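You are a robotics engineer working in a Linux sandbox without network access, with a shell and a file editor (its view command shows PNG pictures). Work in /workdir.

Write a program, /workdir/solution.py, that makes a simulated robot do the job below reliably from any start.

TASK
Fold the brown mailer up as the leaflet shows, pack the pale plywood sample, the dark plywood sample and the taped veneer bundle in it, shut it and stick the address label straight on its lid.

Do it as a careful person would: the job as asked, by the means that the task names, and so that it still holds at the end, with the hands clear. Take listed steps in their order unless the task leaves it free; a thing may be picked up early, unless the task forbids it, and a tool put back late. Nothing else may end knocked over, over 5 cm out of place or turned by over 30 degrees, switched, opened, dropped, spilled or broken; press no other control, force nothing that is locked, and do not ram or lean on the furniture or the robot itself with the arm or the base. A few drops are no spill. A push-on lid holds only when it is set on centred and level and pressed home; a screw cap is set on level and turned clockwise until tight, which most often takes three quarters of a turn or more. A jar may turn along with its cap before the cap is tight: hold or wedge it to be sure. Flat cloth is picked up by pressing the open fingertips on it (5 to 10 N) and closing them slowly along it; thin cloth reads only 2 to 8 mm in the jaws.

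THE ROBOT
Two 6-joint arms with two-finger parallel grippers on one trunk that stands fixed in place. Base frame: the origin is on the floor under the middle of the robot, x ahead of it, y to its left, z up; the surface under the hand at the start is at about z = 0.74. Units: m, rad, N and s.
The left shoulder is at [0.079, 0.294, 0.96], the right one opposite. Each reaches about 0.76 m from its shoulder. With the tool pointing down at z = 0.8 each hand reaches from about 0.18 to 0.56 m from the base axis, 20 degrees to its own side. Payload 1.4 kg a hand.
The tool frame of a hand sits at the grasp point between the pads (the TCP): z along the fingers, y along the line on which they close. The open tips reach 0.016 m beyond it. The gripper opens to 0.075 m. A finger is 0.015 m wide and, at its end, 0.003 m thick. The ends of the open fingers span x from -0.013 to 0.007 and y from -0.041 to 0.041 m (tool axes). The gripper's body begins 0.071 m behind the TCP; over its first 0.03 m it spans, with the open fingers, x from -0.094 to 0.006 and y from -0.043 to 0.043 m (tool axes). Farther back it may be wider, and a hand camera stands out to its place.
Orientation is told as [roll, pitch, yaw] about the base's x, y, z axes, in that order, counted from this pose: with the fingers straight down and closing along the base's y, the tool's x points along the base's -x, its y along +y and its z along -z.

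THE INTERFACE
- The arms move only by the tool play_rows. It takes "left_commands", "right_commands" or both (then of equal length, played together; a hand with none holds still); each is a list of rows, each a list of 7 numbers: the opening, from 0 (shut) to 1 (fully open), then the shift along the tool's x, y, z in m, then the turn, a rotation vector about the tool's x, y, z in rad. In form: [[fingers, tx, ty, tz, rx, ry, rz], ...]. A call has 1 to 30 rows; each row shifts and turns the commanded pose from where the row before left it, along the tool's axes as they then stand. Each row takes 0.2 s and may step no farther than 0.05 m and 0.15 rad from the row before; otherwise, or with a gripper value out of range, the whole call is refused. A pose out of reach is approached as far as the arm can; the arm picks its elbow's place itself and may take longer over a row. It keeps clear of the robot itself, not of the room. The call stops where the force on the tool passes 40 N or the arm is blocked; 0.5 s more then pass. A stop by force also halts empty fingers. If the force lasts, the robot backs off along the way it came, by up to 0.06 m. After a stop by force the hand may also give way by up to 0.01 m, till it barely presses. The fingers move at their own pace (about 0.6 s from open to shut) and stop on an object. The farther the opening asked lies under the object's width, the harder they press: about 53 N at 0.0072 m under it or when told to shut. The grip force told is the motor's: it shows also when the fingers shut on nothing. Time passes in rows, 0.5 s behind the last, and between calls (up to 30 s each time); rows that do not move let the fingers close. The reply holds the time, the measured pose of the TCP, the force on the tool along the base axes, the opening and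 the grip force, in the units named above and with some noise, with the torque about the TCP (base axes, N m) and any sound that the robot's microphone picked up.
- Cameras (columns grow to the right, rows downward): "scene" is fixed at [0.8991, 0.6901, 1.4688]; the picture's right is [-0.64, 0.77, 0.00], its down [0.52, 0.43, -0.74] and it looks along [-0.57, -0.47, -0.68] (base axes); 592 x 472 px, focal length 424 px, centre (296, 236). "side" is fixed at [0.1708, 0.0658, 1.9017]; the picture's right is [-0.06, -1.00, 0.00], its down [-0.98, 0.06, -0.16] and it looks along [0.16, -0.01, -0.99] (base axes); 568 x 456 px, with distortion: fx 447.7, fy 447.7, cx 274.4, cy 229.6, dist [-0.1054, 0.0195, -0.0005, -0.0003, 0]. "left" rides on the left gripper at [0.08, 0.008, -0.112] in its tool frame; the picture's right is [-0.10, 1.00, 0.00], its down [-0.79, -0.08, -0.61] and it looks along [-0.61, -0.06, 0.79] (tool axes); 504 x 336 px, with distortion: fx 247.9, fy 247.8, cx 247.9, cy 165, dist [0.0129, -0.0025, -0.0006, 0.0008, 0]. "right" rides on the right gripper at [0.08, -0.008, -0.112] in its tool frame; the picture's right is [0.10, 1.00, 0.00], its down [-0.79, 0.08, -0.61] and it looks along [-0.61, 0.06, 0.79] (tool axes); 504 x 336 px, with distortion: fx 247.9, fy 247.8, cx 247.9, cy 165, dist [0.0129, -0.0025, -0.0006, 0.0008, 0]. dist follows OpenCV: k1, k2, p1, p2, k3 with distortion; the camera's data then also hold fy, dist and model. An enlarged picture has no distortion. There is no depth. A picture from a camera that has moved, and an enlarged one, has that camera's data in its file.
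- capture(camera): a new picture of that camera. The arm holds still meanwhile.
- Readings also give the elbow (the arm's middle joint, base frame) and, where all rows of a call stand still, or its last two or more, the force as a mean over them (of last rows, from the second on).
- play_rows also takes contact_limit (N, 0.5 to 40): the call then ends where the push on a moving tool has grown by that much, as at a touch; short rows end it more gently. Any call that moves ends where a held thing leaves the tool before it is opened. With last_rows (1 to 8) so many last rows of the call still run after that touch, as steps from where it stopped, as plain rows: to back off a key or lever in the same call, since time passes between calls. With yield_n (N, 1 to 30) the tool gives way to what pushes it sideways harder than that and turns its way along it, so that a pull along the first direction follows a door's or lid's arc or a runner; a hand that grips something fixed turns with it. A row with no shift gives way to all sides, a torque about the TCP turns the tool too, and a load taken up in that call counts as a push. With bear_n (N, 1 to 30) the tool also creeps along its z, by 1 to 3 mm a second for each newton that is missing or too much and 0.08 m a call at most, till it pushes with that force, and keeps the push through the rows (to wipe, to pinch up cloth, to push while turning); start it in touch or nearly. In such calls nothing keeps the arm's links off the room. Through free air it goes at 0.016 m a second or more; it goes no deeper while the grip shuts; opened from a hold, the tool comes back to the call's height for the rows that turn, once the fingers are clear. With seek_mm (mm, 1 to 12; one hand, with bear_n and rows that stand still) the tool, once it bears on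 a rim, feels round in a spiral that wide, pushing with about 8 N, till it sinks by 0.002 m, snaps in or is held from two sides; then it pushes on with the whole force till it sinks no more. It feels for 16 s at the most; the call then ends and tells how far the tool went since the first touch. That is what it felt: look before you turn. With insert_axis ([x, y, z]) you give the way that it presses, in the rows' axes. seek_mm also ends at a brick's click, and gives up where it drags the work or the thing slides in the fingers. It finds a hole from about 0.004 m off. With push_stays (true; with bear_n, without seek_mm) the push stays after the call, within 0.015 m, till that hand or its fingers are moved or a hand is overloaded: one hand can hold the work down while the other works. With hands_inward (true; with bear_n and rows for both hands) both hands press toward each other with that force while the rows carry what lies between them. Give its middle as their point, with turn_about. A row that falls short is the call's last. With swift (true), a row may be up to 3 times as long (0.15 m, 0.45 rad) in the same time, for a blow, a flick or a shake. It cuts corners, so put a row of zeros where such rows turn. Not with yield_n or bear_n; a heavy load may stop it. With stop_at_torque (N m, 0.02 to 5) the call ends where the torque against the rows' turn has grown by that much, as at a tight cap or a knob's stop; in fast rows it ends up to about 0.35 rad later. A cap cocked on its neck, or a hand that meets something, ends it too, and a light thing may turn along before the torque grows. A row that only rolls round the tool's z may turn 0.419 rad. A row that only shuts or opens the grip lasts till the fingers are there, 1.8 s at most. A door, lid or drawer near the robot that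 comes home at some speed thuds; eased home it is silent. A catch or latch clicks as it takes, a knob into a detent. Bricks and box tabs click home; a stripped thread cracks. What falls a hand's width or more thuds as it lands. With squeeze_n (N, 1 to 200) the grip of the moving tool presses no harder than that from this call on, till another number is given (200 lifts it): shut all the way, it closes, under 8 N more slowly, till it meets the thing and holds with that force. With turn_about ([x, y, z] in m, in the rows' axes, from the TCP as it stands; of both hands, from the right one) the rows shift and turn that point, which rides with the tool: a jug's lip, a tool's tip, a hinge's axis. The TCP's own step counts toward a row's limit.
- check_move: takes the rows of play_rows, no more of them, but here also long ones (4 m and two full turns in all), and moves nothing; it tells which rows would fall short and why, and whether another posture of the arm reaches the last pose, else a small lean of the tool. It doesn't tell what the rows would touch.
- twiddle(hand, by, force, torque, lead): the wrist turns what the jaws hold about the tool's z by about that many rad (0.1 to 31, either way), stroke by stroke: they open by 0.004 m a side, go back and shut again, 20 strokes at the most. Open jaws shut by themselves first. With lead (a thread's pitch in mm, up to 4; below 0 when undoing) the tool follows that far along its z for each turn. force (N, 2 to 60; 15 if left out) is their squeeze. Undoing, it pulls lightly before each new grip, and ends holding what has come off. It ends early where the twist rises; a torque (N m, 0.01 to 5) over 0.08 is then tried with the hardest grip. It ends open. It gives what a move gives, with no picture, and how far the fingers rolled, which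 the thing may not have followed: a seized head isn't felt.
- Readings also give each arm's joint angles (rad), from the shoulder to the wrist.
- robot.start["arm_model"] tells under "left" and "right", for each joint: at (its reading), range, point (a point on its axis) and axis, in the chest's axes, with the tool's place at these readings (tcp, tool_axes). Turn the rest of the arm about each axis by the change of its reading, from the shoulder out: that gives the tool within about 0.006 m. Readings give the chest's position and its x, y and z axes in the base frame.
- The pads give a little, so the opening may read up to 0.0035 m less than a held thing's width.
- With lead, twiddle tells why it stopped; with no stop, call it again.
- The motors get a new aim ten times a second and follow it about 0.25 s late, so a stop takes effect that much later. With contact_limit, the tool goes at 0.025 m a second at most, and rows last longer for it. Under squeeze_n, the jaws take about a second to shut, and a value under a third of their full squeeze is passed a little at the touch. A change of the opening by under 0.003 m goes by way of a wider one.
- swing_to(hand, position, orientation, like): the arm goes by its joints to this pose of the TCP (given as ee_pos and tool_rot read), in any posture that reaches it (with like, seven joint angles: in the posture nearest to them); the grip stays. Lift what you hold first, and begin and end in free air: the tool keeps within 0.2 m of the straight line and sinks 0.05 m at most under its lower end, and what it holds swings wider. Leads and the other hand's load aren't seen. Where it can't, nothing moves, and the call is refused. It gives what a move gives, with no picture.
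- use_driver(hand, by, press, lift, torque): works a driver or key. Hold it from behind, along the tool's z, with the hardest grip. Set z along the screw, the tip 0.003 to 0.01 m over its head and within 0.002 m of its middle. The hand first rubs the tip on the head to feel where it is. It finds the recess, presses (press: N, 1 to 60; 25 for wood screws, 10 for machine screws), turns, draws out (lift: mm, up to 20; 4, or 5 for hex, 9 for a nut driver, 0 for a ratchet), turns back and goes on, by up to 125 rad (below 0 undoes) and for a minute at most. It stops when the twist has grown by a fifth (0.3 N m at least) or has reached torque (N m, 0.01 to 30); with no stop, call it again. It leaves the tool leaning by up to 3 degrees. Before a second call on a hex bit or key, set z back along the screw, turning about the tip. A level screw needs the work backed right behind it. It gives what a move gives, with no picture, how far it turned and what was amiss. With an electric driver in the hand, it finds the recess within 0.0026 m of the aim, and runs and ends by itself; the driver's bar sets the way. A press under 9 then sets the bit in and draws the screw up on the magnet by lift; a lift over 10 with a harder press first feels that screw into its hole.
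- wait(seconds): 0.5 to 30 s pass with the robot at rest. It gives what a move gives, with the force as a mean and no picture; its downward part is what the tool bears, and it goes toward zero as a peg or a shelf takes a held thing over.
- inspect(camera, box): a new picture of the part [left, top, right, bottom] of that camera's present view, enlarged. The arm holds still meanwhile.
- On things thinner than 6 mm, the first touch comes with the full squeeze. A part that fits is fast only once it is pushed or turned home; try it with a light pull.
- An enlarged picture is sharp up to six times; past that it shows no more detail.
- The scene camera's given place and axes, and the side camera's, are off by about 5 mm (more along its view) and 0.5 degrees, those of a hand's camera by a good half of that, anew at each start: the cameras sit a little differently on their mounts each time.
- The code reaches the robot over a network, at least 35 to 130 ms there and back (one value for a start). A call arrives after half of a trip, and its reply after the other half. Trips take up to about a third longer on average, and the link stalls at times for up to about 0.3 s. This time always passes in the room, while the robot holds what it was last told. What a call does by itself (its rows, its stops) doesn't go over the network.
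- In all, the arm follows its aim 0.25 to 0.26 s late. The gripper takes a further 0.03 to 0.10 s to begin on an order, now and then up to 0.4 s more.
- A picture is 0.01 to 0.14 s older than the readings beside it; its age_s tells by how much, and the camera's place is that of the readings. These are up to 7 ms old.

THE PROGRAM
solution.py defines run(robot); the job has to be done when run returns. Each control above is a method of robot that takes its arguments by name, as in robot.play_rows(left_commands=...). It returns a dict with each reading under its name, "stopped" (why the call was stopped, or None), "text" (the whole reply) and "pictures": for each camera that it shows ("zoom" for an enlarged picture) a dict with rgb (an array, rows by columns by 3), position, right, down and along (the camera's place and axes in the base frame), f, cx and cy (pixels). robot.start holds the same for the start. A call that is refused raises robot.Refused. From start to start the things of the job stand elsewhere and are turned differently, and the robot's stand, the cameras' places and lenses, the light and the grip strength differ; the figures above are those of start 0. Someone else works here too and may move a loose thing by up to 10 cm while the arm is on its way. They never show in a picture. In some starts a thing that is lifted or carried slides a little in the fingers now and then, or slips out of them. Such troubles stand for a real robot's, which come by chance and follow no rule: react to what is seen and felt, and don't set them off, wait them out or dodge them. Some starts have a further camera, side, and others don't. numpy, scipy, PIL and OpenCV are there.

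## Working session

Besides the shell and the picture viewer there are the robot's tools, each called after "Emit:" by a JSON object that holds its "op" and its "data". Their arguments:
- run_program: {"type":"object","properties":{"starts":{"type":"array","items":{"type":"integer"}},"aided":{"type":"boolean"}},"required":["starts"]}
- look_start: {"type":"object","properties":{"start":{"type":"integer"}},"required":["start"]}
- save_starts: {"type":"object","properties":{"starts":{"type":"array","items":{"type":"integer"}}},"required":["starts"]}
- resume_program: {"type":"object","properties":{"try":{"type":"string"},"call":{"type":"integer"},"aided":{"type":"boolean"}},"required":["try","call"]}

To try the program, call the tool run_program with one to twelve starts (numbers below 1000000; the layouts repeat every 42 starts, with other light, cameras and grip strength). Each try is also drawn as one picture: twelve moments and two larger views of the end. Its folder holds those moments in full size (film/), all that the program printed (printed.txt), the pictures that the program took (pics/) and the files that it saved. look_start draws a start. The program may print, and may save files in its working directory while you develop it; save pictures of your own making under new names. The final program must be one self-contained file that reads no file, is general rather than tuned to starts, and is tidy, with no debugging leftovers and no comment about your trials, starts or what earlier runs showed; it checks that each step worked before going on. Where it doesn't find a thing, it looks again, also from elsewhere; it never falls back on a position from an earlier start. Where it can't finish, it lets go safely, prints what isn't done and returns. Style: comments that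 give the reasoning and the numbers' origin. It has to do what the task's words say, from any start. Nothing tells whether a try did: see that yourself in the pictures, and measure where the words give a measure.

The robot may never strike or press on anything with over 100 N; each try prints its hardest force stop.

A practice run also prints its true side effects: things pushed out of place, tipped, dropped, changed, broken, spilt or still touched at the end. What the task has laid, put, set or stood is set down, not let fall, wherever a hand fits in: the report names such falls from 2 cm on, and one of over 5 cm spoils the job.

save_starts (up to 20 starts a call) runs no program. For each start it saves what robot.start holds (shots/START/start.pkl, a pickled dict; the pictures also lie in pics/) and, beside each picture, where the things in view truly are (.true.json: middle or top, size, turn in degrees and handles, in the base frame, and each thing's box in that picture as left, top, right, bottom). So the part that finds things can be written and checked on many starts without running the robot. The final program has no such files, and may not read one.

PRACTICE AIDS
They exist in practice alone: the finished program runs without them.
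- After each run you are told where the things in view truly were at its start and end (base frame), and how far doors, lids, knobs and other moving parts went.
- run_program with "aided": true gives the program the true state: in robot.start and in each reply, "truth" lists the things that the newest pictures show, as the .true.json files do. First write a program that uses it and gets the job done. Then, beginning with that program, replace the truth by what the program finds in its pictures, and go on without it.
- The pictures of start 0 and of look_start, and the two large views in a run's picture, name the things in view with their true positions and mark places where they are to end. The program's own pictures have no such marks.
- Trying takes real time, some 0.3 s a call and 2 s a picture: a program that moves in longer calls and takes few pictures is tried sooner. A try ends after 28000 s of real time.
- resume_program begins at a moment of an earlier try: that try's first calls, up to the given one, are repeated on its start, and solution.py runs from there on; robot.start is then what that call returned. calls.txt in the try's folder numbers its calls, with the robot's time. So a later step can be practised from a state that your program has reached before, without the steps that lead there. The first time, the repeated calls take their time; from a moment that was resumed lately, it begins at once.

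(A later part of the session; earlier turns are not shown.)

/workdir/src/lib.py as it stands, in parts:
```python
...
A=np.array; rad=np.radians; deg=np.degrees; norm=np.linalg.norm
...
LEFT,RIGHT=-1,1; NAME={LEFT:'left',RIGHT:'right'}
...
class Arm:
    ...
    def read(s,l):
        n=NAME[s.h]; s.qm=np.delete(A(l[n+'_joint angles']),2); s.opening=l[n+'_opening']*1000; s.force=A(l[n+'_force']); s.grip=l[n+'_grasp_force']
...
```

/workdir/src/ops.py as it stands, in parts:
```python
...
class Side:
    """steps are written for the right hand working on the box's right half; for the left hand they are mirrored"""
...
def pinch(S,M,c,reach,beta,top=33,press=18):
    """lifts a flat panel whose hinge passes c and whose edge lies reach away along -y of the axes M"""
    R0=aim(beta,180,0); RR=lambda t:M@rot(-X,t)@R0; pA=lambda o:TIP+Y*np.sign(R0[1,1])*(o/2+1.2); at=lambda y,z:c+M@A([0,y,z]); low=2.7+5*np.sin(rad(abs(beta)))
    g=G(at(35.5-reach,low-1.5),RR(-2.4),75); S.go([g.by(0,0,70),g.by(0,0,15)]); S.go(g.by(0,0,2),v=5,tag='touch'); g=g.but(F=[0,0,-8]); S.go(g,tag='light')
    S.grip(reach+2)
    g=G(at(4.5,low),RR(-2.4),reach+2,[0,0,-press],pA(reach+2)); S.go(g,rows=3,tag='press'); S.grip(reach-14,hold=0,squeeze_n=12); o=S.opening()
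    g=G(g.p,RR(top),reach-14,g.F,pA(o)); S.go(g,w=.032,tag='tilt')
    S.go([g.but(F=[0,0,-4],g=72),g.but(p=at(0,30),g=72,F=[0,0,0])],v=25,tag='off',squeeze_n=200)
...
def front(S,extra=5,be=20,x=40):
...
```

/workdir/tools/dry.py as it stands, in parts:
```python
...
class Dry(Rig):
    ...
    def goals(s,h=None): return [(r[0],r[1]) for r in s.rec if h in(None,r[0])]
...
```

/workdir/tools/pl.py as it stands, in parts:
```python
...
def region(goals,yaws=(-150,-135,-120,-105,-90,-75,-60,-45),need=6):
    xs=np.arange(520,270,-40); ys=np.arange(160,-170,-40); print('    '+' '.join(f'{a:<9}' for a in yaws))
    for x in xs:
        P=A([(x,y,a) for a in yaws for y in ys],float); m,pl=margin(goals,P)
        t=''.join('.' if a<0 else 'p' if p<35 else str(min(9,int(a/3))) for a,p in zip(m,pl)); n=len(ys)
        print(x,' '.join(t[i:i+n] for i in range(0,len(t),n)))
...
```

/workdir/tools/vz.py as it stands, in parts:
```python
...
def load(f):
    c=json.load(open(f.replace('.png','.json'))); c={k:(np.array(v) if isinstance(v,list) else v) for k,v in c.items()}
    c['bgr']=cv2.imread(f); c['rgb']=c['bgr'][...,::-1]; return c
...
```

```bash
cd /workdir; cat src/vis.py; cat tools/mk.py tools/mock.py tools/pl.py tools/dry.py tools/last.sh tools/keep.py; cat src/ops_v1.py
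```

```text
# ---- pictures ----
CARD=3.
SLOTS=[[(sx*95.4,sy*20),(sx*99.8,sy*20),(sx*99.8,sy*45.5),(sx*95.4,sy*45.5)] for sx in(1,-1) for sy in(1,-1)]
def inside(poly,P):
    a=A(poly,float); b=np.roll(a,-1,0); d=b-a; y=P[:,1:2]
    return (((a[:,1]>y)!=(b[:,1]>y))&(P[:,0:1]<a[:,0]+(y-a[:,1])*d[:,0]/np.where(d[:,1]==0,1e-9,d[:,1]))).sum(1)%2==1
def on_card(P): return np.any([inside(p[3],P) for p in PANELS.values()],0)&~np.any([inside(s,P) for s in SLOTS],0)
def outline(step=5):
    """points along each panel's border: panel number, place, outward normal, and whether a crease runs there"""
    rows=[]
    for i,(n,(_,_,_,poly)) in enumerate(PANELS.items()):
        for ring in [poly]+(SLOTS if n=='base' else []):
            for a,b in zip(A(ring,float),np.roll(A(ring,float),-1,0)):
                L=norm(b-a)
                if L<3: continue
                k=max(1,int(L/step)); P=a+(b-a)*((np.arange(k)+.5)/k)[:,None]; o=A([b[1]-a[1],a[0]-b[0]])/L
                if inside(ring,P[:1]+.3*o)[0]==(ring is poly): o=-o
                rows.append(np.c_[np.full(k,i),P,np.tile(o,(k,1)),on_card(P+1.2*o)])
    r=np.vstack(rows); return r[:,0].astype(int),np.c_[r[:,1:3],0*r[:,0]],np.c_[r[:,3:5],0*r[:,0]],r[:,5]>0
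EDGE_PANEL,EDGE_AT,EDGE_OUT,EDGE_CREASE=outline()
GREEN=A([98,123,100.])
class View:
    def __init__(s,pic):
        rgb=pic['rgb'].astype(np.float32); s.p=A(pic['position'])*1000; s.R=frame(pic['along'],pic['right'])
        s.f=A([pic['f'],pic.get('fy',pic['f'])]); s.c=A([pic['cx'],pic['cy']]); s.k=pic.get('dist',np.zeros(5))
        c=rgb[::4,::4].reshape(-1,3); c=c[(c[:,1]>1.1*c[:,0])&(c[:,1]>1.05*c[:,2])&(c[:,1]>45)]
        s.rgb=rgb*(GREEN/np.median(c,0) if len(c)>150 else np.ones(3)).astype(np.float32); s.soft=cv2.GaussianBlur(s.rgb,(0,0),.7)
        s.spread=np.r_[[rad(.5)]*3,5,5,5]
    def pixel(s,P,pose=None):
        R,p=pose or (s.R,s.p); d=(P-p)@R; z=np.maximum(d[...,2],5); x,y=np.clip(d[...,0]/z,-1.6,1.6),np.clip(d[...,1]/z,-1.6,1.6); r=x*x+y*y; k=s.k; g=1+k[0]*r+k[1]*r*r
        return np.stack([x*g+2*k[2]*x*y+k[3]*(r+2*x*x),y*g+k[2]*(r+2*y*y)+2*k[3]*x*y],-1)*s.f+s.c
    def sample(s,U,im=None): return cv2.remap(s.soft if im is None else im,U[...,0].astype(np.float32),U[...,1].astype(np.float32),cv2.INTER_LINEAR,borderMode=cv2.BORDER_REPLICATE)
    def within(s,U,m=3): h,w=s.rgb.shape[:2]; return (U[...,0]>m)&(U[...,0]<w-1-m)&(U[...,1]>m)&(U[...,1]<h-1-m)
    def moved(s,x): return expm(x[:3])@s.R,s.p+x[3:]
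    def across(s,U,n,L):
        """colours on lines across edge points U, in half pixels: offsets, the fall of red there, and the colours 3 px before and behind"""
        o=np.arange(-L-3,L+3.1,.5); W=U[:,None]+o[:,None]*n[:,None]; C=s.sample(W)
        return o[6:-6],C[:,4:-8]-C[:,8:-4],C[:,:-12],C[:,12:],s.within(W[:,6:-6])
def warmth(c): return (c[...,0]-c[...,1])/(c.sum(-1)+30)
def yellowness(c): return (c[...,0]-c[...,2])/(c.sum(-1)+30)
def is_card(c): return (warmth(c)>.01)&(yellowness(c)>.065)&(c[...,0]>70)
def is_table(c): return (warmth(c)<-.04)&(c[...,1]>1.08*c[...,2])
def normals(v,P,T,out,pose):
    U=v.pixel(P,pose); t=v.pixel(P+T,pose)-U; n=t[:,::-1]*[1,-1]/np.maximum(norm(t,axis=1),1e-6)[:,None]
    return U,n*np.sign(((v.pixel(P+out,pose)-U)*n).sum(1))[:,None]
def peaks(o,g,ok,L,least):
    """where on each line the step g is strongest, nearer ones preferred, and which lines have a step at all"""
    sc=np.where(ok,g,0)*np.exp(-.5*(o/L)**2); j=np.clip(sc.argmax(1),1,len(o)-2); i=np.arange(len(j)); a,b,c=g[i,j-1],g[i,j],g[i,j+1]
    return o[j]+.5*np.clip(.5*(a-c)/np.minimum(a-2*b+c,-1e-6),-1,1),sc[i,j]>least
def settle(res,x,prior,scale,rounds=4):
    """robust least squares; prior is the information on x about 0. Gives x, the residuals and the information that they add"""
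    step=1e-3/np.sqrt(np.diag(prior)); r=res(x); J=np.stack([(res(x+e*h)-r)/h for e,h in zip(np.eye(len(x)),step)],1); dx=0*x
    for _ in range(rounds):
        w=.25/(1+((r+J@dx)/scale)**2)**1.5/scale**2; H=J.T@(J*w[:,None]); dx=-np.linalg.solve(H+prior,J.T@(w*r)+prior@x)
    return x+dx,r+J@dx,H
def placed(pose): return rot(Z,pose[2]),A([pose[0],pose[1],TABLE])
def flat_edges(v,P,O,pose,L):
    U,n=normals(v,P,np.cross(Z,O),O,pose); o,fall,a,b,ok=v.across(U,n,L)
    d,good=peaks(o,fall[...,0]/(a[...,0]+20),ok&is_card(a)&(is_table(b)|(is_card(b)&(L<5))),L,.06)
    return good,(U+d[:,None]*n)[good],n[good]
def sight(v,pose,prior,L=32):
    """where the camera must be to see the flat blank as it does: the change of its pose, the information on that, and the edge points that fit"""
    M,c=placed(pose); P=(EDGE_AT[~EDGE_CREASE]+CARD*Z)@M.T+c; O=EDGE_OUT[~EDGE_CREASE]@M.T; x=np.zeros(6)
    for l in[l for l in(32,32,24,16,10,6,4,3,3) if l<=L]:
        good,E,n=flat_edges(v,P,O,v.moved(x),l)
        x,r,H=settle(lambda x:((v.pixel(P[good],v.moved(x))-E)*n).sum(1),x,prior,max(.5,l/4))
    return x,H,int((abs(r)<.7).sum())
def find_flat(views):
    """pose of the flat blank: its shape is slid and turned over the pictures laid on the table, then fitted to the edges"""
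    px=5; g=np.stack(np.meshgrid(np.arange(-100,1000,px),np.arange(-650,650,px),[TABLE],indexing='ij'),-1)[:,:,0]; votes=0
    for v in views: U=v.pixel(g); c=v.sample(U); votes=votes+(is_card(c)*1.-is_table(c))*(v.within(U)&((g-v.p)@v.R[:,2]>50))
    t=np.stack(np.meshgrid(*[np.arange(-350,351,px)]*2,indexing='ij'),-1); shape=on_card(t.reshape(-1,2)*1.).reshape(t.shape[:2]).astype(np.float32)
    shape=2*shape-cv2.dilate(shape,np.ones((13,13))); mid=len(t)//2; best=[]
    for yaw in range(0,360,3):
        m=cv2.matchTemplate(np.clip(votes,-1,1).astype(np.float32),cv2.warpAffine(shape,cv2.getRotationMatrix2D((mid,mid),yaw,1),shape.shape),cv2.TM_CCORR)
        i,j=np.unravel_index(m.argmax(),m.shape); best.append((m.max()/np.abs(shape).sum(),*g[i+mid,j+mid,:2],(yaw+270)%360-270))
    score,*pose=max(best); pose=A(pose,float); x=np.zeros(3+6*len(views)); prior=np.diag(1/np.concatenate([[20,20,5]]+[v.spread for v in views])**2)
    def points(x): M,c=placed(pose+x[:3]); return (EDGE_AT[~EDGE_CREASE]+CARD*Z)@M.T+c,EDGE_OUT[~EDGE_CREASE]@M.T
    for L in(24,16,10,6,4,3):
        found=[flat_edges(v,*points(x),v.moved(d),L) for v,d in zip(views,x[3:].reshape(-1,6))]
        def res(x): P=points(x)[0]; return np.concatenate([((v.pixel(P[k],v.moved(d))-E)*n).sum(1) for v,d,(k,E,n) in zip(views,x[3:].reshape(-1,6),found)])
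        x,r,_=settle(res,x,prior,max(.5,L/4))
    return pose+x[:3],score,int((abs(r)<.7).sum())
def finger_outline():
    """points, directions and outward sides of the open fingers' outline as the hand's camera sees it (tool frame)"""
    rows=[]
    for s in(1,-1):
        face=[(x,37.5*s,z) for x,z in((5.5,14.1),(-2.7,14.5),(-6.7,11.5),(-15.2,2),(-26,-14.2),(-36,-29.6))]
        back=[(7.5,(37.5+t)*s,z) for t,z in((1.6,14.6),(3.7,5.6),(5.3,-4.4),(7.2,-14.4),(13.6,-29.4),(19.9,-44.4))]
        for line,out in((face,(0,-s,0)),(back,(0,s,0)),([(6.9,39.4*s,13.8),(6.9,38.2*s,13.8)],(1,0,1))):
            rows+=[np.r_[a+(b-a)*u,unit(b-a),out] for a,b in zip(A(line),A(line)[1:]) for u in(.125,.375,.625,.875)]
    return np.split(A(rows),3,1)
FINGER_AT,FINGER_DIR,FINGER_OUT=finger_outline()
def seat(v,h):
    """how the camera sits on its mount, from the open fingers' outline, and the information on that"""
    Rm,pm=mount(h); pose=lambda x:(expm(x[:3])@Rm,pm+x[3:]); x=np.zeros(6)
    for L in(16,10,6,3,3):
        U,n=normals(v,FINGER_AT,FINGER_DIR,FINGER_OUT,pose(x)); o,fall,a,b,_=v.across(U,n,L)
        d,good=peaks(o,-fall.mean(-1),(is_card(b)|is_table(b))&(b.max(-1)>1.4*a.max(-1)),L,7); E=(U+d[:,None]*n)[good]
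        x,r,H=settle(lambda x:((v.pixel(FINGER_AT[good],pose(x))-E)*n[good]).sum(1),x,np.diag(1/SPREAD[28:]**2),max(.7,L/4))
    return x,H,int((abs(r)<.7).sum())
def read_joints(v,h): Rm,pm=mount(h); R=v.R@Rm.T; return ik(h,v.p-R@pm,R)[0]
def camera_slopes(h,q,play,cal):
    """the camera's true pose, and how it turns and shifts with each hidden error"""
    R,p=true_camera(h,q,play,cal); step=[true_camera(h,q,play,cal+e*1e-3) for e in np.diag(SPREAD)]
    return R,p,np.stack([np.r_[logm(a@R.T),b-p]/1e-3 for a,b in step],1)
def learn(arm,v,pose):
    """one picture of the flat blank improves the arm's hidden errors (a Kalman step, in units of their spread); False if it doesn't fit"""
    q=read_joints(v,arm.h); v.R,v.p,J=camera_slopes(arm.h,q,arm.play,arm.cal); noise=np.diag(np.r_[[.001]*3,[.3]*3]**2); C=J@arm.doubt@J.T+noise
    x,H,n=sight(v,pose,np.linalg.inv(C)); odd=x@np.linalg.solve(C,x); log('  learn',n,round(odd),deg(x[:3]),x[3:])
    if n<60 or odd>40: return False
    R,p=v.moved(x); W=np.linalg.inv(np.eye(6)+H@noise)@H; x=np.linalg.solve(H+1e-9*np.linalg.inv(C),(H+np.linalg.inv(C))@x); info=np.linalg.inv(arm.doubt)+J.T@W@J; g=J.T@W@x
    m,Hm,k=seat(v,arm.h)
    if k>50: D=np.diag(SPREAD)[28:]; info=info+D.T@Hm@D/4; g=g+D.T@Hm@(m-arm.cal[28:])/4
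    arm.doubt=np.linalg.inv(info); arm.cal=arm.cal+SPREAD*(arm.doubt@g); v.R,v.p=R,p
    return True
AWAY=A([-.2,.2,1.3,1.5,1.57,0])
LOOKS=A([[-.1,.35,1.84,1.1,1.04,-.32],[.07,-.38,2.24,.76,1.08,-.61],[.34,-.22,2.79,-.41,1.3,-1.46],[1.01,.29,2.25,-.19,2,-1.45],[.68,.45,1.86,.32,1.86,-1.55],
         [.74,.98,.82,1.1,1.25,-1.14],[1.03,.49,1.62,1.25,2.02,-.27],[.96,.95,.82,1.37,1.92,1.13],[.28,.27,2.29,-.13,1.18,1.81]])
def survey(b):
    key=os.path.basename(os.getcwd()).split('start')[1]
    b.box(); b.joints({h:AWAY for h in NAME},75)
    if key in CALS:
        for h in NAME: b.arm[h].cal=A(CALS[key][h])
        return
    pose=[*b.c[:2],b.yaw]
    for h in NAME:
        for q in LOOKS: b.joints({h:q}); learn(b.arm[h],View(b.r.capture(camera=NAME[h])['pictures'][NAME[h]]),pose)
        b.joints({h:AWAY})
    pickle.dump({h:b.arm[h].cal for h in NAME},open('cal.pkl','wb'))
# mk.py EXP [RUN CALL]: builds solution.py from lib.py + geo.py + ops.py + EXP; with RUN CALL embeds the commanded state at that call
import sys,pickle,glob,base64
exec(open("/workdir/tools/keep.py").read())
pre='CMD=None\nCALS=%r\n'%({k:{h:c.tolist() for h,c in v.items()} for k,v in pickle.load(open('/workdir/tools/cals.pkl','rb')).items()},)
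if len(sys.argv)>2:
    d=sorted(glob.glob(f'/workdir/runs/{sys.argv[2]}*'))[0]; n=int(sys.argv[3])
    t=float([l for l in open(d+'/calls.txt') if l.split()[0]==str(n)][0].split()[1])
    f=open(d+'/rec.pkl','rb'); best=None
    try:
        while 1:
            r=pickle.load(f)
            if r[2]['t']<=t+0.06: best=r
    except EOFError: pass
    print('resume after',best[0],best[2]['t']); pre+='import pickle,base64\nCMD=pickle.loads(base64.b64decode(%r))\n'%base64.b64encode(pickle.dumps(best[1]))
open('/workdir/solution.py','w').write(pre+''.join(open(f'/workdir/src/{n}.py').read() for n in('lib','geo','vis','ops',sys.argv[1])))
# smoke test of solution.py on an ideal robot: mock.py START [crease=angle ...]
import os,sys,pickle,json,glob
s0=int(sys.argv[1]); os.makedirs(f'/tmp/m_start{s0}',exist_ok=True); os.chdir(f'/tmp/m_start{s0}'); exec(open('/workdir/solution.py').read())
class Mock:
    Refused=Exception
    def __init__(s):
        s.start=pickle.load(open(f'/workdir/shots/{s0%42}/start.pkl','rb')); s.t=0; s.n=0
        s.start['truth']=[t for f in glob.glob(f'/workdir/shots/{s0%42}/pics/*.true.json') for t in json.load(open(f))['things']]
        s.pose={h:fk(h,np.delete(A(s.start[NAME[h]+'_joint angles']),2))[:2] for h in NAME}; s.l=dict(s.start,text='',stopped=None,truth=[])
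    def play_rows(s,**k):
        for h in NAME:
            p,R=s.pose[h]
            for r in k.get(NAME[h]+'_commands',[]): p=p+R@A(r[1:4])*1000; R=R@expm(r[4:]); s.l[NAME[h]+'_opening']=r[0]*.075
            s.pose[h]=p,R; s.l[NAME[h]+'_joint angles']=np.insert(ik(h,p,R)[0],2,0)
        s.t+=.5+.2*max(len(k.get(n+'_commands',[])) for n in NAME.values()); s.l['t']=round(s.t,1); return dict(s.l)
    def capture(s,camera): return dict(s.l,pictures=s.start['pictures'])
    def inspect(s,**k): return dict(s.l)
    def wait(s,seconds): return dict(s.l)
Rig.need=lambda s,h:A([0,0,1e-6]); Rig.at=lambda s,h,pt=TIP:s.goal(h,pt).p
_tr=Rig.truth
def _t(s): _tr(s); s.ang={**{k:0 for k in PANELS},**{a.split('=')[0]:float(a.split('=')[1]) for a in sys.argv[2:]}}
Rig.truth=_t; _b=Rig.box
def _box(s):
    if not hasattr(s,'c'): _b(s)
Rig.box=_box; learn=lambda *a:True
m=Mock(); run(m); print('time',m.t,[l for l in open('log.txt') if 'FAIL' in l])
if os.path.exists('cal.pkl'): os.remove('cal.pkl')
# offline design helpers on the new lib (mm)
import os,sys
os.chdir('/tmp'); CMD=None
for _n in('lib','geo','vis','ops'): exec(open(f'/workdir/src/{_n}.py').read())
os.chdir('/workdir')
def _edge(P,step=5):
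    P=A(P,float); return np.vstack([np.linspace(a,b,max(2,int(norm(b-a)/step)+1)) for a,b in zip(P,np.roll(P,-1,0))])
def _box(lo,hi,st=10):
    g=np.stack(np.meshgrid(*[np.linspace(a,b,max(2,int((b-a)/st)+1)) for a,b in zip(lo,hi)]),-1).reshape(-1,3)
    return g[((g==lo)|(g==hi)).any(1)]
_prof=_edge([(7,15),(-3,15),(-7,11.5),(-15.2,2),(-26,-14.2),(-36,-29.6),(-43,-39.5),(-87,-48),(-87,-62),(7,-62)],4)
_th=np.interp(_prof[:,1],[-62,-44,-29,-14,-4,5,15],[24,20,13.6,7.3,5.4,3.8,2.5])
_body=np.vstack([_box([-94,-45,-88],[6,45,-64]),[(-44+31*np.cos(a),31*np.sin(a),z) for a in np.linspace(0,6.28,16) for z in range(-200,-87,10)]])
_cam=np.vstack([_box([68,-18,-128],[96,18,-100]),np.linspace([-14,0,-128],[70,0,-118],10)])
def hand(g):
    f=np.vstack([np.c_[_prof[:,0],s*(g.g/2+k*_th),_prof[:,1]] for k in (0,1) for s in(1,-1)])
    return {k:(v-g.pt)@g.R.T+g.p for k,v in {'tip':f[f[:,2]>-10],'fin':f[f[:,2]<=-10],'body':_body,'cam':_cam}.items()}
def pdist(P0,ang):
    T=fold(ang); out={}
    for n,(_,_,_,poly) in PANELS.items():
        R,t=T[n]; L=(P0-t)@R; a=A(poly,float); b=np.roll(a,-1,0); d=b-a
        u=np.clip(((L[:,None,:2]-a)*d).sum(-1)/np.maximum((d*d).sum(-1),1e-9),0,1); e=norm(L[:,None,:2]-a-u[...,None]*d,axis=-1).min(1)
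        y=L[:,1:2]; cr=((a[:,1]>y)!=(b[:,1]>y))&(L[:,0:1]<a[:,0]+(y-a[:,1])*d[:,0]/np.where(d[:,1]==0,1e-9,d[:,1]))
        e[cr.sum(1)%2==1]=0; out[n]=np.hypot(e,L[:,2]-1.5)-1.5
    return out
def rep(g,ang,lim=10,other=None):
    o=''; H=hand(g)
    for k,P in H.items():
        if P[:,2].min()<lim: o+=f"{k}:table{P[:,2].min():.0f} "
        for n,d in pdist(P,ang).items():
            if d.min()<lim: o+=f"{k}:{n}{d.min():.0f} "
    if other: o+=f"hands{norm(np.vstack(list(H.values()))[::3,None]-np.vstack(list(hand(other).values()))[None,::3],axis=-1).min():.0f}"
    return o
def margin(goals,P):
    """goals [(h,G)], P[n,3] box poses -> joint margin deg and plate clearance"""
    M=Rot.from_euler('z',P[:,2:],degrees=True).as_matrix(); c=np.c_[P[:,:2],np.full(len(P),TABLE)]; m=np.full(len(P),99.); pl=m.copy()
    for h,g in goals:
        q,mm=ik(h,c+M@(g.p-g.R@g.pt),M@g.R); m=np.minimum(m,deg(mm))
        H=np.vstack(list(hand(g).values()))[::7]; W=np.einsum('nij,kj->nki',M,H)+c[:,None]
        pl=np.minimum(pl,np.hypot(np.maximum(W[...,0]-140,0),np.maximum(np.abs(W[...,2]-885)-35,0)).min(1))
    return m,pl
def region(goals,yaws=(-150,-135,-120,-105,-90,-75,-60,-45),need=6):
    xs=np.arange(520,270,-40); ys=np.arange(160,-170,-40); print('    '+' '.join(f'{a:<9}' for a in yaws))
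    for x in xs:
        P=A([(x,y,a) for a in yaws for y in ys],float); m,pl=margin(goals,P)
        t=''.join('.' if a<0 else 'p' if p<35 else str(min(9,int(a/3))) for a,p in zip(m,pl)); n=len(ys)
        print(x,' '.join(t[i:i+n] for i in range(0,len(t),n)))
def draw(gs,ang,views=((0,90),(0,0),(90,0)),sc=0.9,W=420):
    ims=[]
    for az,el in views:
        d=-A([np.sin(rad(az))*np.cos(rad(el)),-np.cos(rad(az))*np.cos(rad(el)),np.sin(rad(el))]); r=A([np.cos(rad(az)),np.sin(rad(az)),0]); u=np.cross(r,d)
        pr=lambda P:np.c_[W/2+sc*P@r,W*(0.55 if el>60 else 0.85)-sc*P@u].astype(np.int32)
        im=np.full((W,W,3),255,np.uint8); T=fold(ang)
        for n,(_,_,_,poly) in PANELS.items():
            R,t=T[n]; cv2.polylines(im,[pr(np.c_[A(poly),np.full(len(poly),1.5)]@R.T+t)],True,(40,100,160),1,cv2.LINE_AA)
        for g,col in zip(gs,((0,0,200),(200,60,0),(0,150,0))):
            for P in hand(g).values():
                for p in pr(P): cv2.circle(im,tuple(int(v) for v in p),1,col,-1)
        ims.append(im)
    return np.hstack(ims)
exec(open('/workdir/tools/pl.py').read())
class Dry(Rig):
    def __init__(s,ang):
        s.ang=dict({k:0 for k in PANELS},**ang); s.set(400,0,-90); s.rec=[]; s.cur={}; s.arm={h:type('a',(),{'opening':64}) for h in NAME}
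    def box(s): pass
    def zoom(s,*a): pass
    def grip(s,*a,**k): pass
    r=type('r',(),{'capture':lambda *a,**k:0})()
    def need(s,h): return A([0,0,1e-6])
    def at(s,h,pt=TIP): g=s.cur[h]; return g.p+g.R@(pt-g.pt)
    def goal(s,h,pt=TIP): return s.cur[h].but(p=s.at(h,pt),pt=pt)
    def go(s,T,tag='',**k):
        for h,gs in T.items():
            for g in (gs if isinstance(gs,list) else [gs]): s.cur[h]=g; s.rec.append((h,g,tag,s.cur.get(-h)))
    def goals(s,h=None): return [(r[0],r[1]) for r in s.rec if h in(None,r[0])]
    def worst(s,P):
        for h,g,tag,o in s.rec:
            m,pl=margin([(h,g)],A([P],float))
            gap=norm(np.vstack(list(hand(g).values()))[::3,None]-np.vstack(list(hand(o).values()))[None,::3],axis=-1).min() if o else 99
            if m[0]<5 or pl[0]<35 or gap<25: print(tag,h,g.p,m,pl,'gap',round(gap))
#!/bin/bash
# last.sh [pattern slice cols w] : log and pictures of the newest run
cd /workdir; d=$(ls -d runs/* | tail -1); n=$(basename $d); echo $n; cat $d/log.txt; python3 tools/vz.py $n "${1}" "${2:-:}" "${3:-4}" "${4:-400}"
import glob,pickle
C={}
for f in sorted(glob.glob('/workdir/runs/*/cal.pkl')):
    c=pickle.load(open(f,'rb'))
    if isinstance(c,dict): C[f.split('start')[1].split('/')[0]]=c
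pickle.dump(C,open('/workdir/tools/cals.pkl','wb'))
def arc(n,th,x,r,off=0,ang=None):
    """point r from the hinge of wall n (front/back), x along it, off outside its outer face; and the inward normal"""
    R,t=fold(dict(ang or {},**{n:th}))[n]; s=-1 if n=='fw' else 1
    return R@A([x,s*(61.5+r),-off])+t,R[:,2]
def moment(th,k): return k*rad(min(th,0.45*th+5.5))
def touch(b,h,g,f=2,tag='touch'):
    b.go(**{h:g.by(0,0,20)}); b.go(**{h:g.by(0,0,-3,F=[0,0,-f])},v=8,tag=tag); p=g.p.copy(); p[2]=b.at(h,g.pt)[2]; return g.but(p=p)
def pinch(b,h,mid,out,cam,beta,top,press=22):
    """open jaws across a flat panel (middle at mid, reaching toward out); beta leans the hand toward the camera's side"""
    ax=np.cross(out,Z); R0=frame(-Z*np.cos(rad(beta))-A(cam)*np.sin(rad(beta)),cam); RR=lambda t:rot(ax,t)@R0
    g=touch(b,h,G([*mid,3],RR(-3),75)); g=g.but(F=[0,0,-press]); b.go(**{h:g},tag='press')
    b.go(**{h:g.but(g=45)},hold=1,squeeze_n=12,tag='close'); o=b.arm[h].opening
    pA=TIP-Y*np.sign(R0[:,1]@out)*(o/2+1.5); p=b.at(h,pA); p0=g.p+g.R@(pA-TIP); p[:2]=p0[:2]; g=G(p,RR(1),45,g.F,pA)
    b.go(**{h:g},rows=5,tag='shift'); g=g.but(R=RR(top)); b.go(**{h:g},w=.028,tag='tilt'); o=b.arm[h].opening
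    b.go(**{h:[g.but(F=[0,0,-3]),g.but(p=g.p-5*out+10*Z,g=75,F=[0,0,0]),g.but(p=g.p+60*Z,R=RR(0),g=75,F=[0,0,0])]},v=25,tag='off')
    return o
def drag(b,x,y,yaw,pts=((-90,0),(90,0)),N=9):
    """both hands press the blank and carry it to a new place"""
    c0,y0=b.c.copy(),b.yaw; c1=A([x,y,TABLE]); H=dict(zip(('left','right'),pts)); g={}
    Rw={'left':frame(dirv(20,-55),[-.57,.82,0]),'right':frame(dirv(20,55),[-.57,-.82,0])}
    g={h:G([*p,3],b.M.T@Rw[h],0) for h,p in H.items()}
    b.go(**{h:g[h].by(0,0,90) for h in H}); b.go(**{h:g[h].by(0,0,20) for h in H})
    b.go(**{h:g[h].by(0,0,-3,F=[0,0,-2]) for h in H},v=8,tag='touch'); z={h:b.at(h)[2] for h in H}
    path={h:[] for h in H}; n=max(1,int(abs(yaw-y0)/8))
    for h,p in H.items():
        W=lambda u:b.M.T@(c0+(c1-c0)*u+rot(Z,y0+(yaw-y0)*u)@A([*p,z[h]])-c0)
        for u in np.arange(n+1)/n:
            d=unit(W(u+.01)-W(u-.01)); path[h].append(g[h].but(p=W(u),F=-N*Z+.3*N*d))
    b.go(**path,v=12,tag='drag')
    b.go(**{h:[path[h][-1].but(F=[0,0,0]),path[h][-1].by(0,0,90,F=[0,0,0])] for h in H},tag='up'); b.box()
```

View /workdir/view/lay.png

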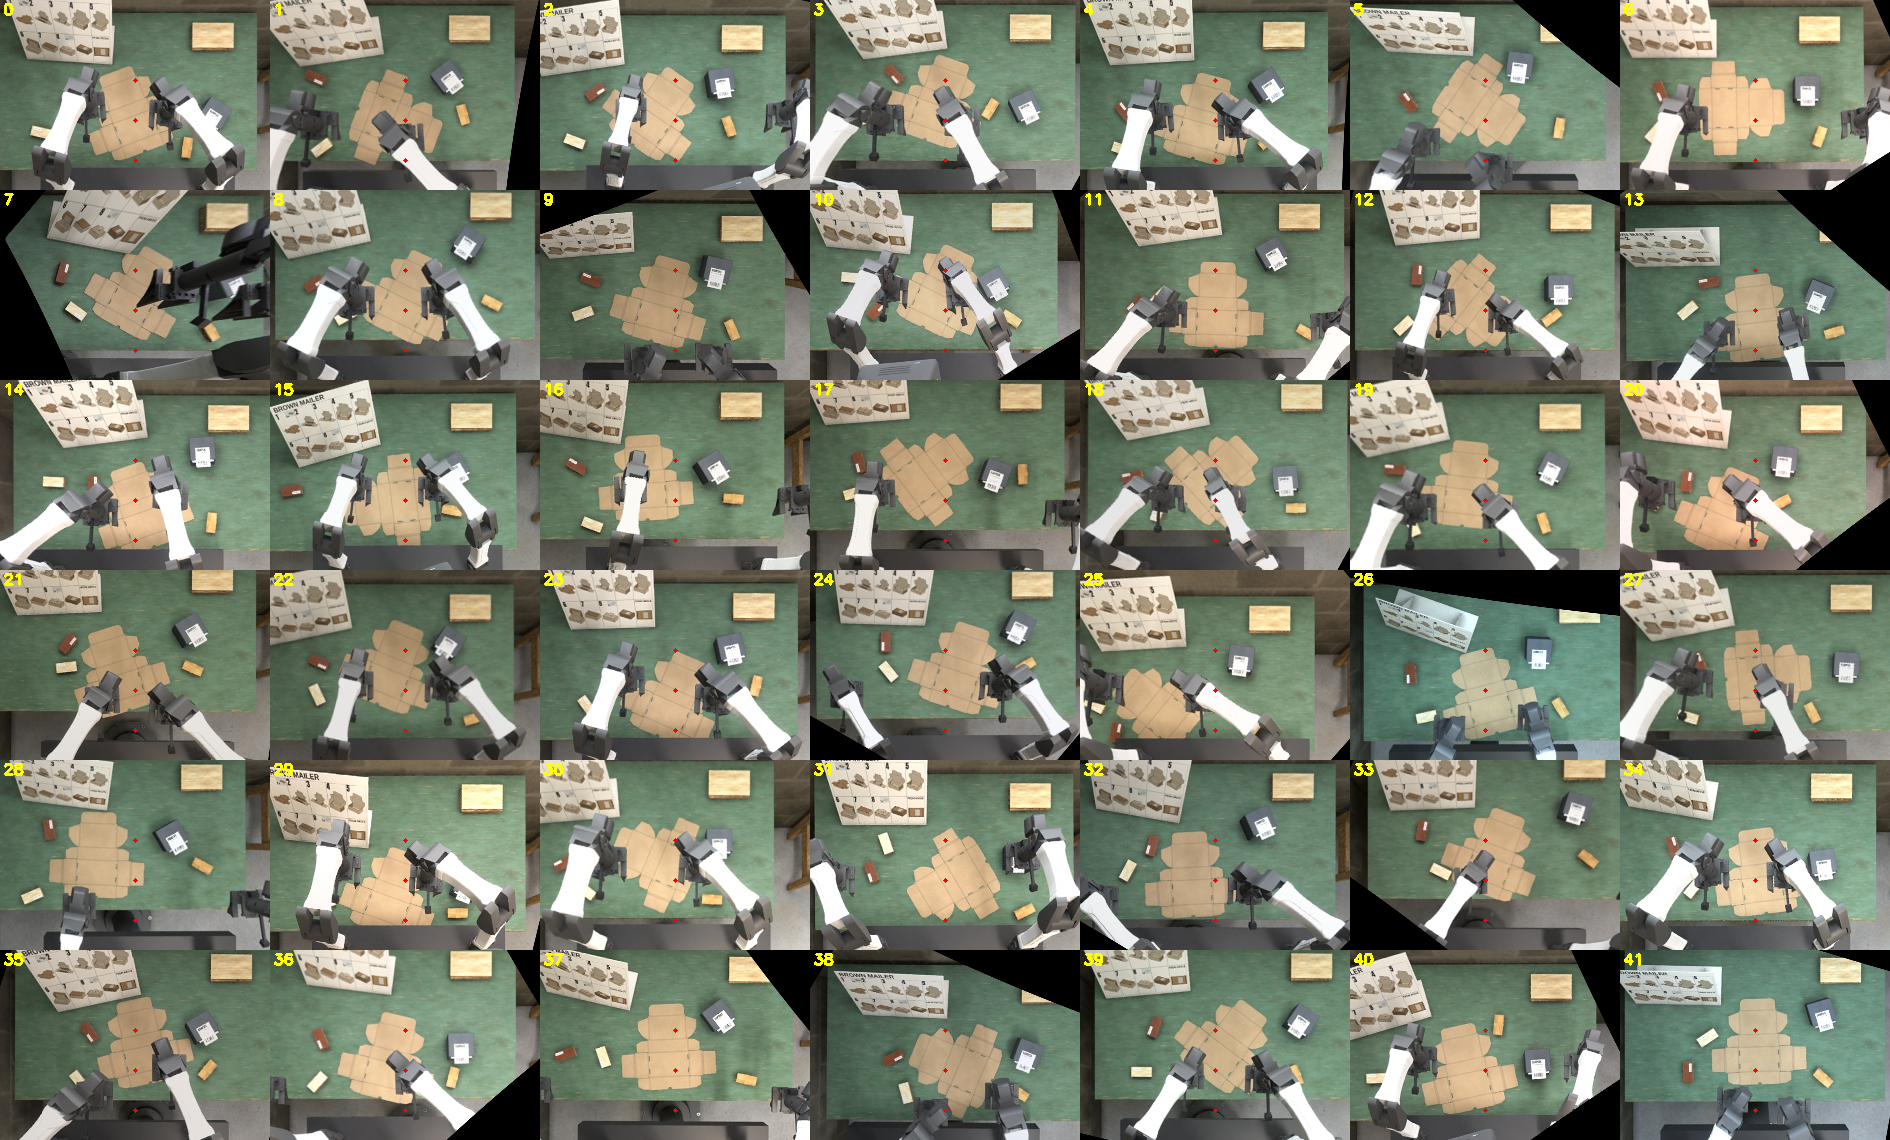

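View /workdir/view/leaf.png

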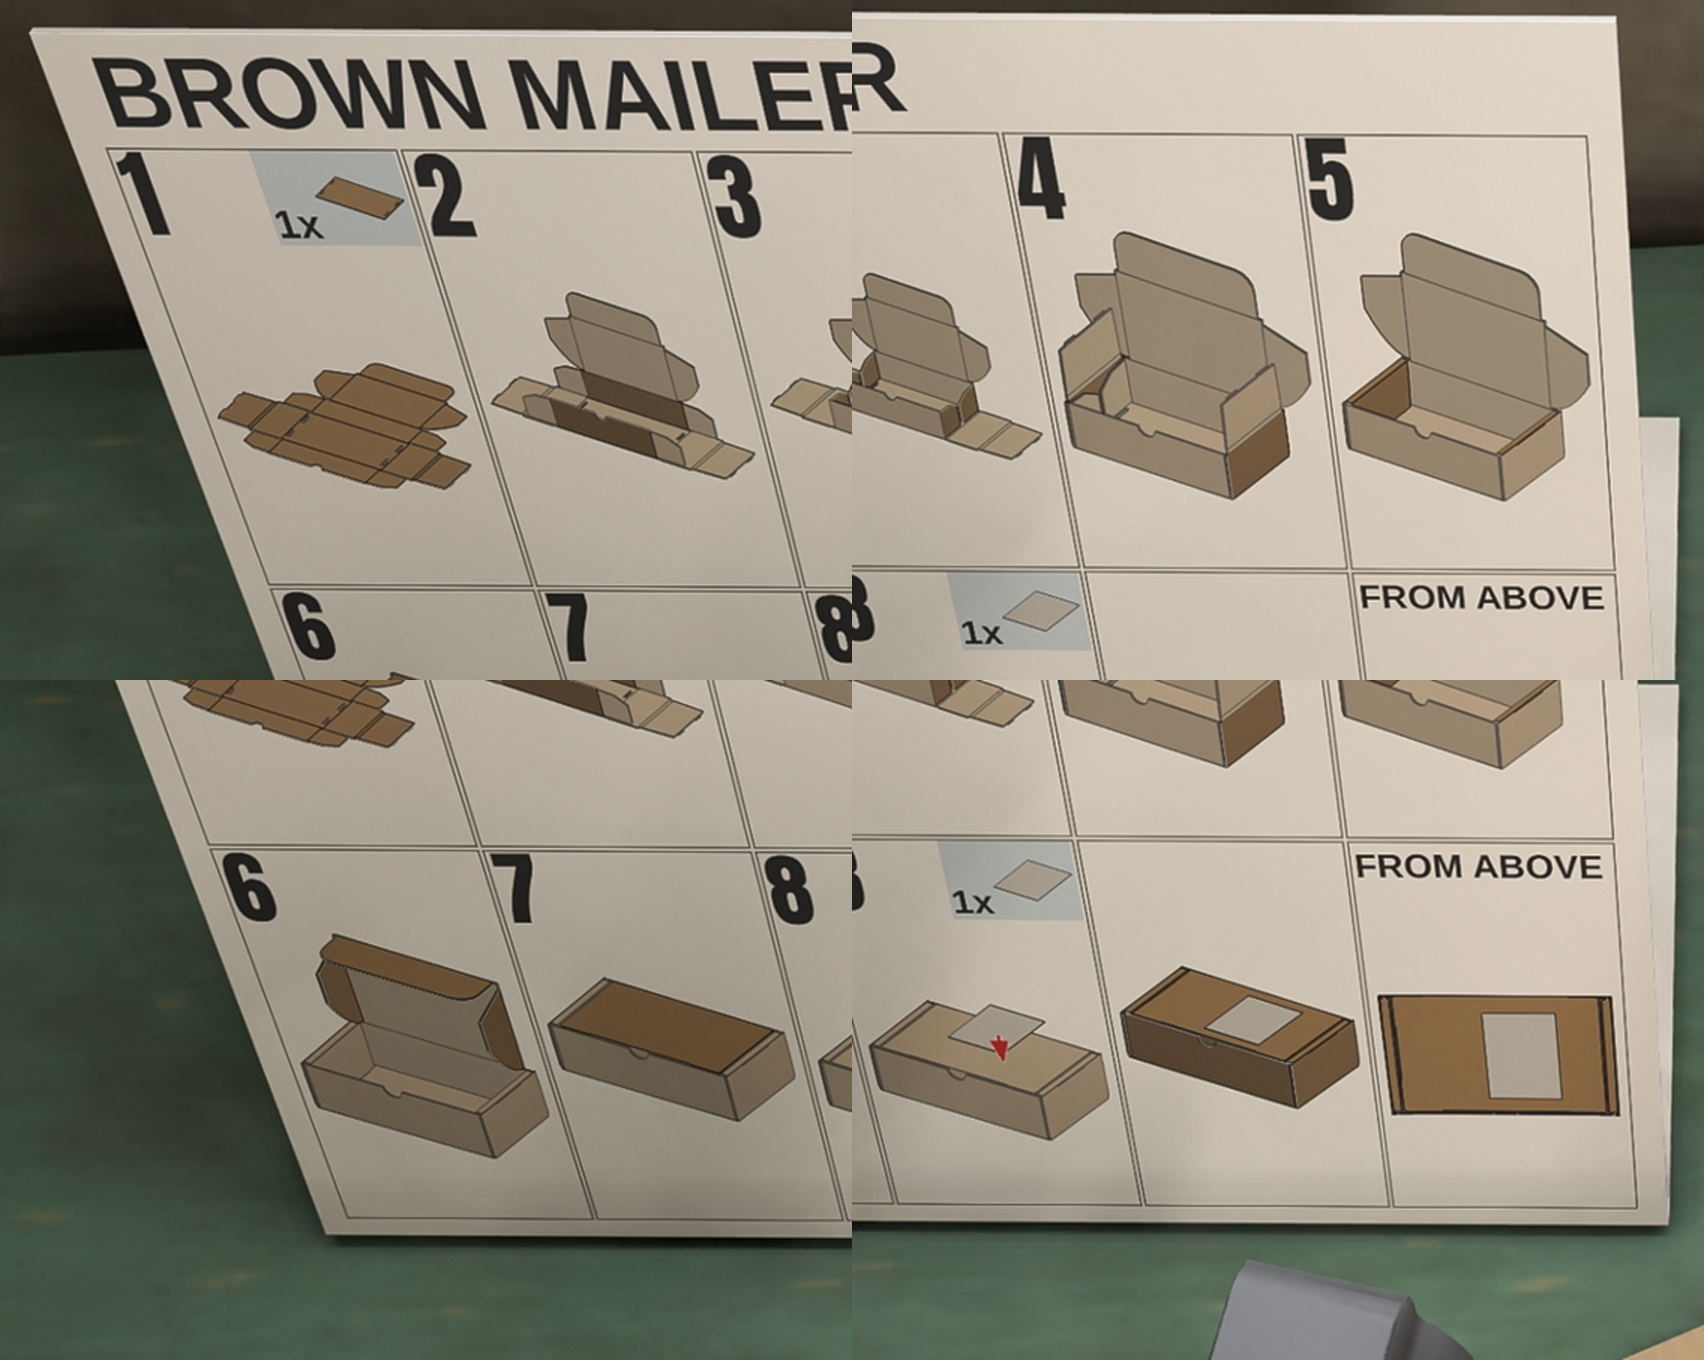

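View /workdir/start0/pics/000_scene.png

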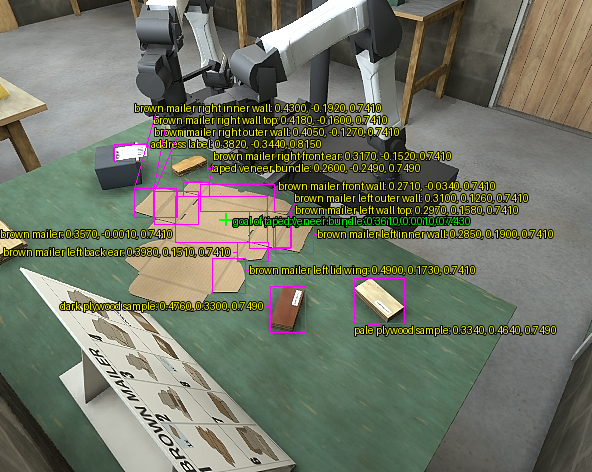

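```bash
cd /workdir; cat > /tmp/a.py <<'E'
exec(open('/workdir/tools/dry.py').read())
Y_=(-150,-135,-120,-105,-90,-75)
for h,x,be in((RIGHT,60,20),(RIGHT,60,35),(RIGHT,0,35),(LEFT,60,35)):
    b=Dry({'fw':10}); S=Side(b,h); pinch(S,np.eye(3),A([x,-61.5,0]),64,be); print('pinch',h,x,be); region(b.goals(),Y_)
_p=pinch; pinch=lambda *a,**k:0
for h in(LEFT,RIGHT):
    b=Dry({'fw':10}); S=Side(b,h); front(S); print('sweep',h); region(b.goals(),Y_)
E
python3 /tmp/a.py; python3 - <<'E'
import pickle,json
L=pickle.load(open('/workdir/tools/layouts.pkl','rb')); print(type(L)); print(L[0] if not isinstance(L,dict) else list(L.items())[0])
t=json.load(open('/workdir/shots/0/pics/000_scene.true.json'))
print([ (x['name'],list(x.keys())) for x in t['things']][:30])
E
```

```text
pinch 1 60 20
    -150      -135      -120      -105      -90       -75      
520 ...799999 ..8999999 ..2799998 ....23332 ......... .........
480 ..5999999 .59999999 .69999999 ..3677665 ....01111 .........
440 .19999999 199999999 799999999 079999987 ..2344444 .....0011
400 .69999999 699999999 999999999 999999999 056777766 ..0123333
360 ppppppppp ppppppppp 999999986 999999976 789999987 .24455555
320 ppppppppp ppppppppp ppppppppp ppppppppp ppppppppp ppppppppp
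280 ppppppppp ppppppppp ppppppppp ppppppppp ppppppppp ppppppppp
pinch 1 60 35
    -150      -135      -120      -105      -90       -75      
520 .79999999 999999999 999999999 .59999975 ....000.. .........
480 399999999 999999999 999999999 999999998 .16654431 .........
440 899999999 999999998 999999998 999999999 699998654 ..011100.
400 ppppppppp 999999975 999999865 999999876 999999986 144444332
360 ppppppppp ppppppppp ppppppppp 999997543 999998767 788776652
320 ppppppppp ppppppppp pppppppp. ppppppppp ppppppppp 999998762
280 pppppppp. pppppppp. ppppppp.. ppppppp.. ppppppppp ppppppppp
pinch 1 0 35
    -150      -135      -120      -105      -90       -75      
520 ..1999999 .19999999 .17999999 ...489986 .....000. .........
480 ..8999999 .89999999 399999999 .39999999 ...465543 .........
440 .49999999 499999999 999999999 599999999 .39999876 ...122221
400 .99999999 999999999 999999998 999999998 599999998 .25665554
360 399999999 999999997 999999986 999999975 999999977 389998876
320 ppppppppp ppppppppp ppppppppp ppppppppp ppppppppp ppppppppp
280 ppppppppp ppppppppp ppppppppp ppppppppp ppppppppp ppppppppp
pinch -1 60 35
    -150      -135      -120      -105      -90       -75      
520 ......... ......... ......... ......... ..000.... 57999995.
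480 ......... ......... ......... ......... 13445661. 899999999
440 ......... ......... ......... .001110.. 456899996 999999999
400 ......... ......... ......... 233444441 689999999 678999999
360 ......... ......... ..11110.. 256677887 767899999 345799999
320 ......... ......... ..2444331 267899999 ppppppppp ppppppppp
280 ......... ...0210.. ..ppppppp ppppppppp ppppppppp ..ppppppp
sweep -1
    -150      -135      -120      -105      -90       -75      
520 ......... .....1... ...3664.. ......02. ......... .........
480 ......... ....0231. .03688860 ...269994 ......123 .........
440 ......... ....13653 .14799997 .25799999 ...169999 ......244
400 .......12 ....25786 .14579999 113579999 .pppppppp ...pppppp
360 ......024 ...047998 .pppppppp ..ppppppp .pppppppp ..ppppppp
320 ......246 ...pppppp ...pppppp ...pppppp ..ppppppp .pppppppp
280 .....pppp ...pppppp ....ppppp ...pppppp ..ppppppp ppppppppp
sweep 1
    -150      -135      -120      -105      -90       -75      
520 ......... ......... ......... ......... ......... .20......
480 ......... ......... ......... ......... 321...... 499962...
440 ......... ......... ......... 442...... 999961... 99999752.
400 ......... ......... pppp..... pppppp... pppppppp. 999975311
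360 ......... ..pp..... pppppp... ppppppp.. pppppppp. ppppppp..
320 ...p..... ..pppp... ppppppp.. pppppppp. ppppppp.. pppppp...
280 ...ppp... ..ppppp.. pppppppp. ppppppppp ppppppp.. pppppp...
<class 'dict'>
(0, {'brown mailer': (357.0, -1.0, -69.0), 'address label': (382.0, -344.0, -123.0), 'taped veneer bundle': (260.0, -249.0, -9.0), 'dark plywood sample': (476.0, 330.0, -155.0), 'pale plywood sample': (334.0, 464.0, 77.0)})
[('brown mailer', ['name', 'centre', 'size', 'yaw', 'tilt', 'foot_top_z', 'box']), ('pale plywood sample', ['name', 'centre', 'size', 'yaw', 'tilt', 'foot_top_z', 'box']), ('brown mailer inside', ['name', 'top', 'size', 'yaw']), ('dark plywood sample', ['name', 'centre', 'size', 'yaw', 'tilt', 'foot_top_z', 'box']), ('taped veneer bundle', ['name', 'centre', 'size', 'yaw', 'tilt', 'foot_top_z', 'box']), ('address label', ['name', 'centre', 'size', 'yaw', 'tilt', 'foot_top_z', 'box']), ('brown mailer right front ear', ['name', 'centre', 'handles', 'moves', 'axis', 'pivot', 'now', 'shut_open', 'box']), ('brown mailer left wall top', ['name', 'centre', 'moves', 'axis', 'pivot', 'now', 'shut_open', 'box']), ('brown mailer left inner wall', ['name', 'centre', 'handles', 'moves', 'axis', 'pivot', 'now', 'shut_open', 'box']), ('brown mailer left back ear', ['name', 'centre', 'handles', 'moves', 'axis', 'pivot', 'now', 'shut_open', 'box']), ('brown mailer left outer wall', ['name', 'centre', 'moves', 'axis', 'pivot', 'now', 'shut_open', 'box']), ('brown mailer front wall', ['name', 'centre', 'moves', 'axis', 'pivot', 'now', 'shut_open', 'box']), ('brown mailer right outer wall', ['name', 'centre', 'moves', 'axis', 'pivot', 'now', 'shut_open', 'box']), ('brown mailer right wall top', ['name', 'centre', 'moves', 'axis', 'pivot', 'now', 'shut_open', 'box']),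 ('brown mailer left lid wing', ['name', 'centre', 'handles', 'moves', 'axis', 'pivot', 'now', 'shut_open', 'box']), ('brown mailer right inner wall', ['name', 'centre', 'handles', 'moves', 'axis', 'pivot', 'now', 'shut_open', 'box'])]
```

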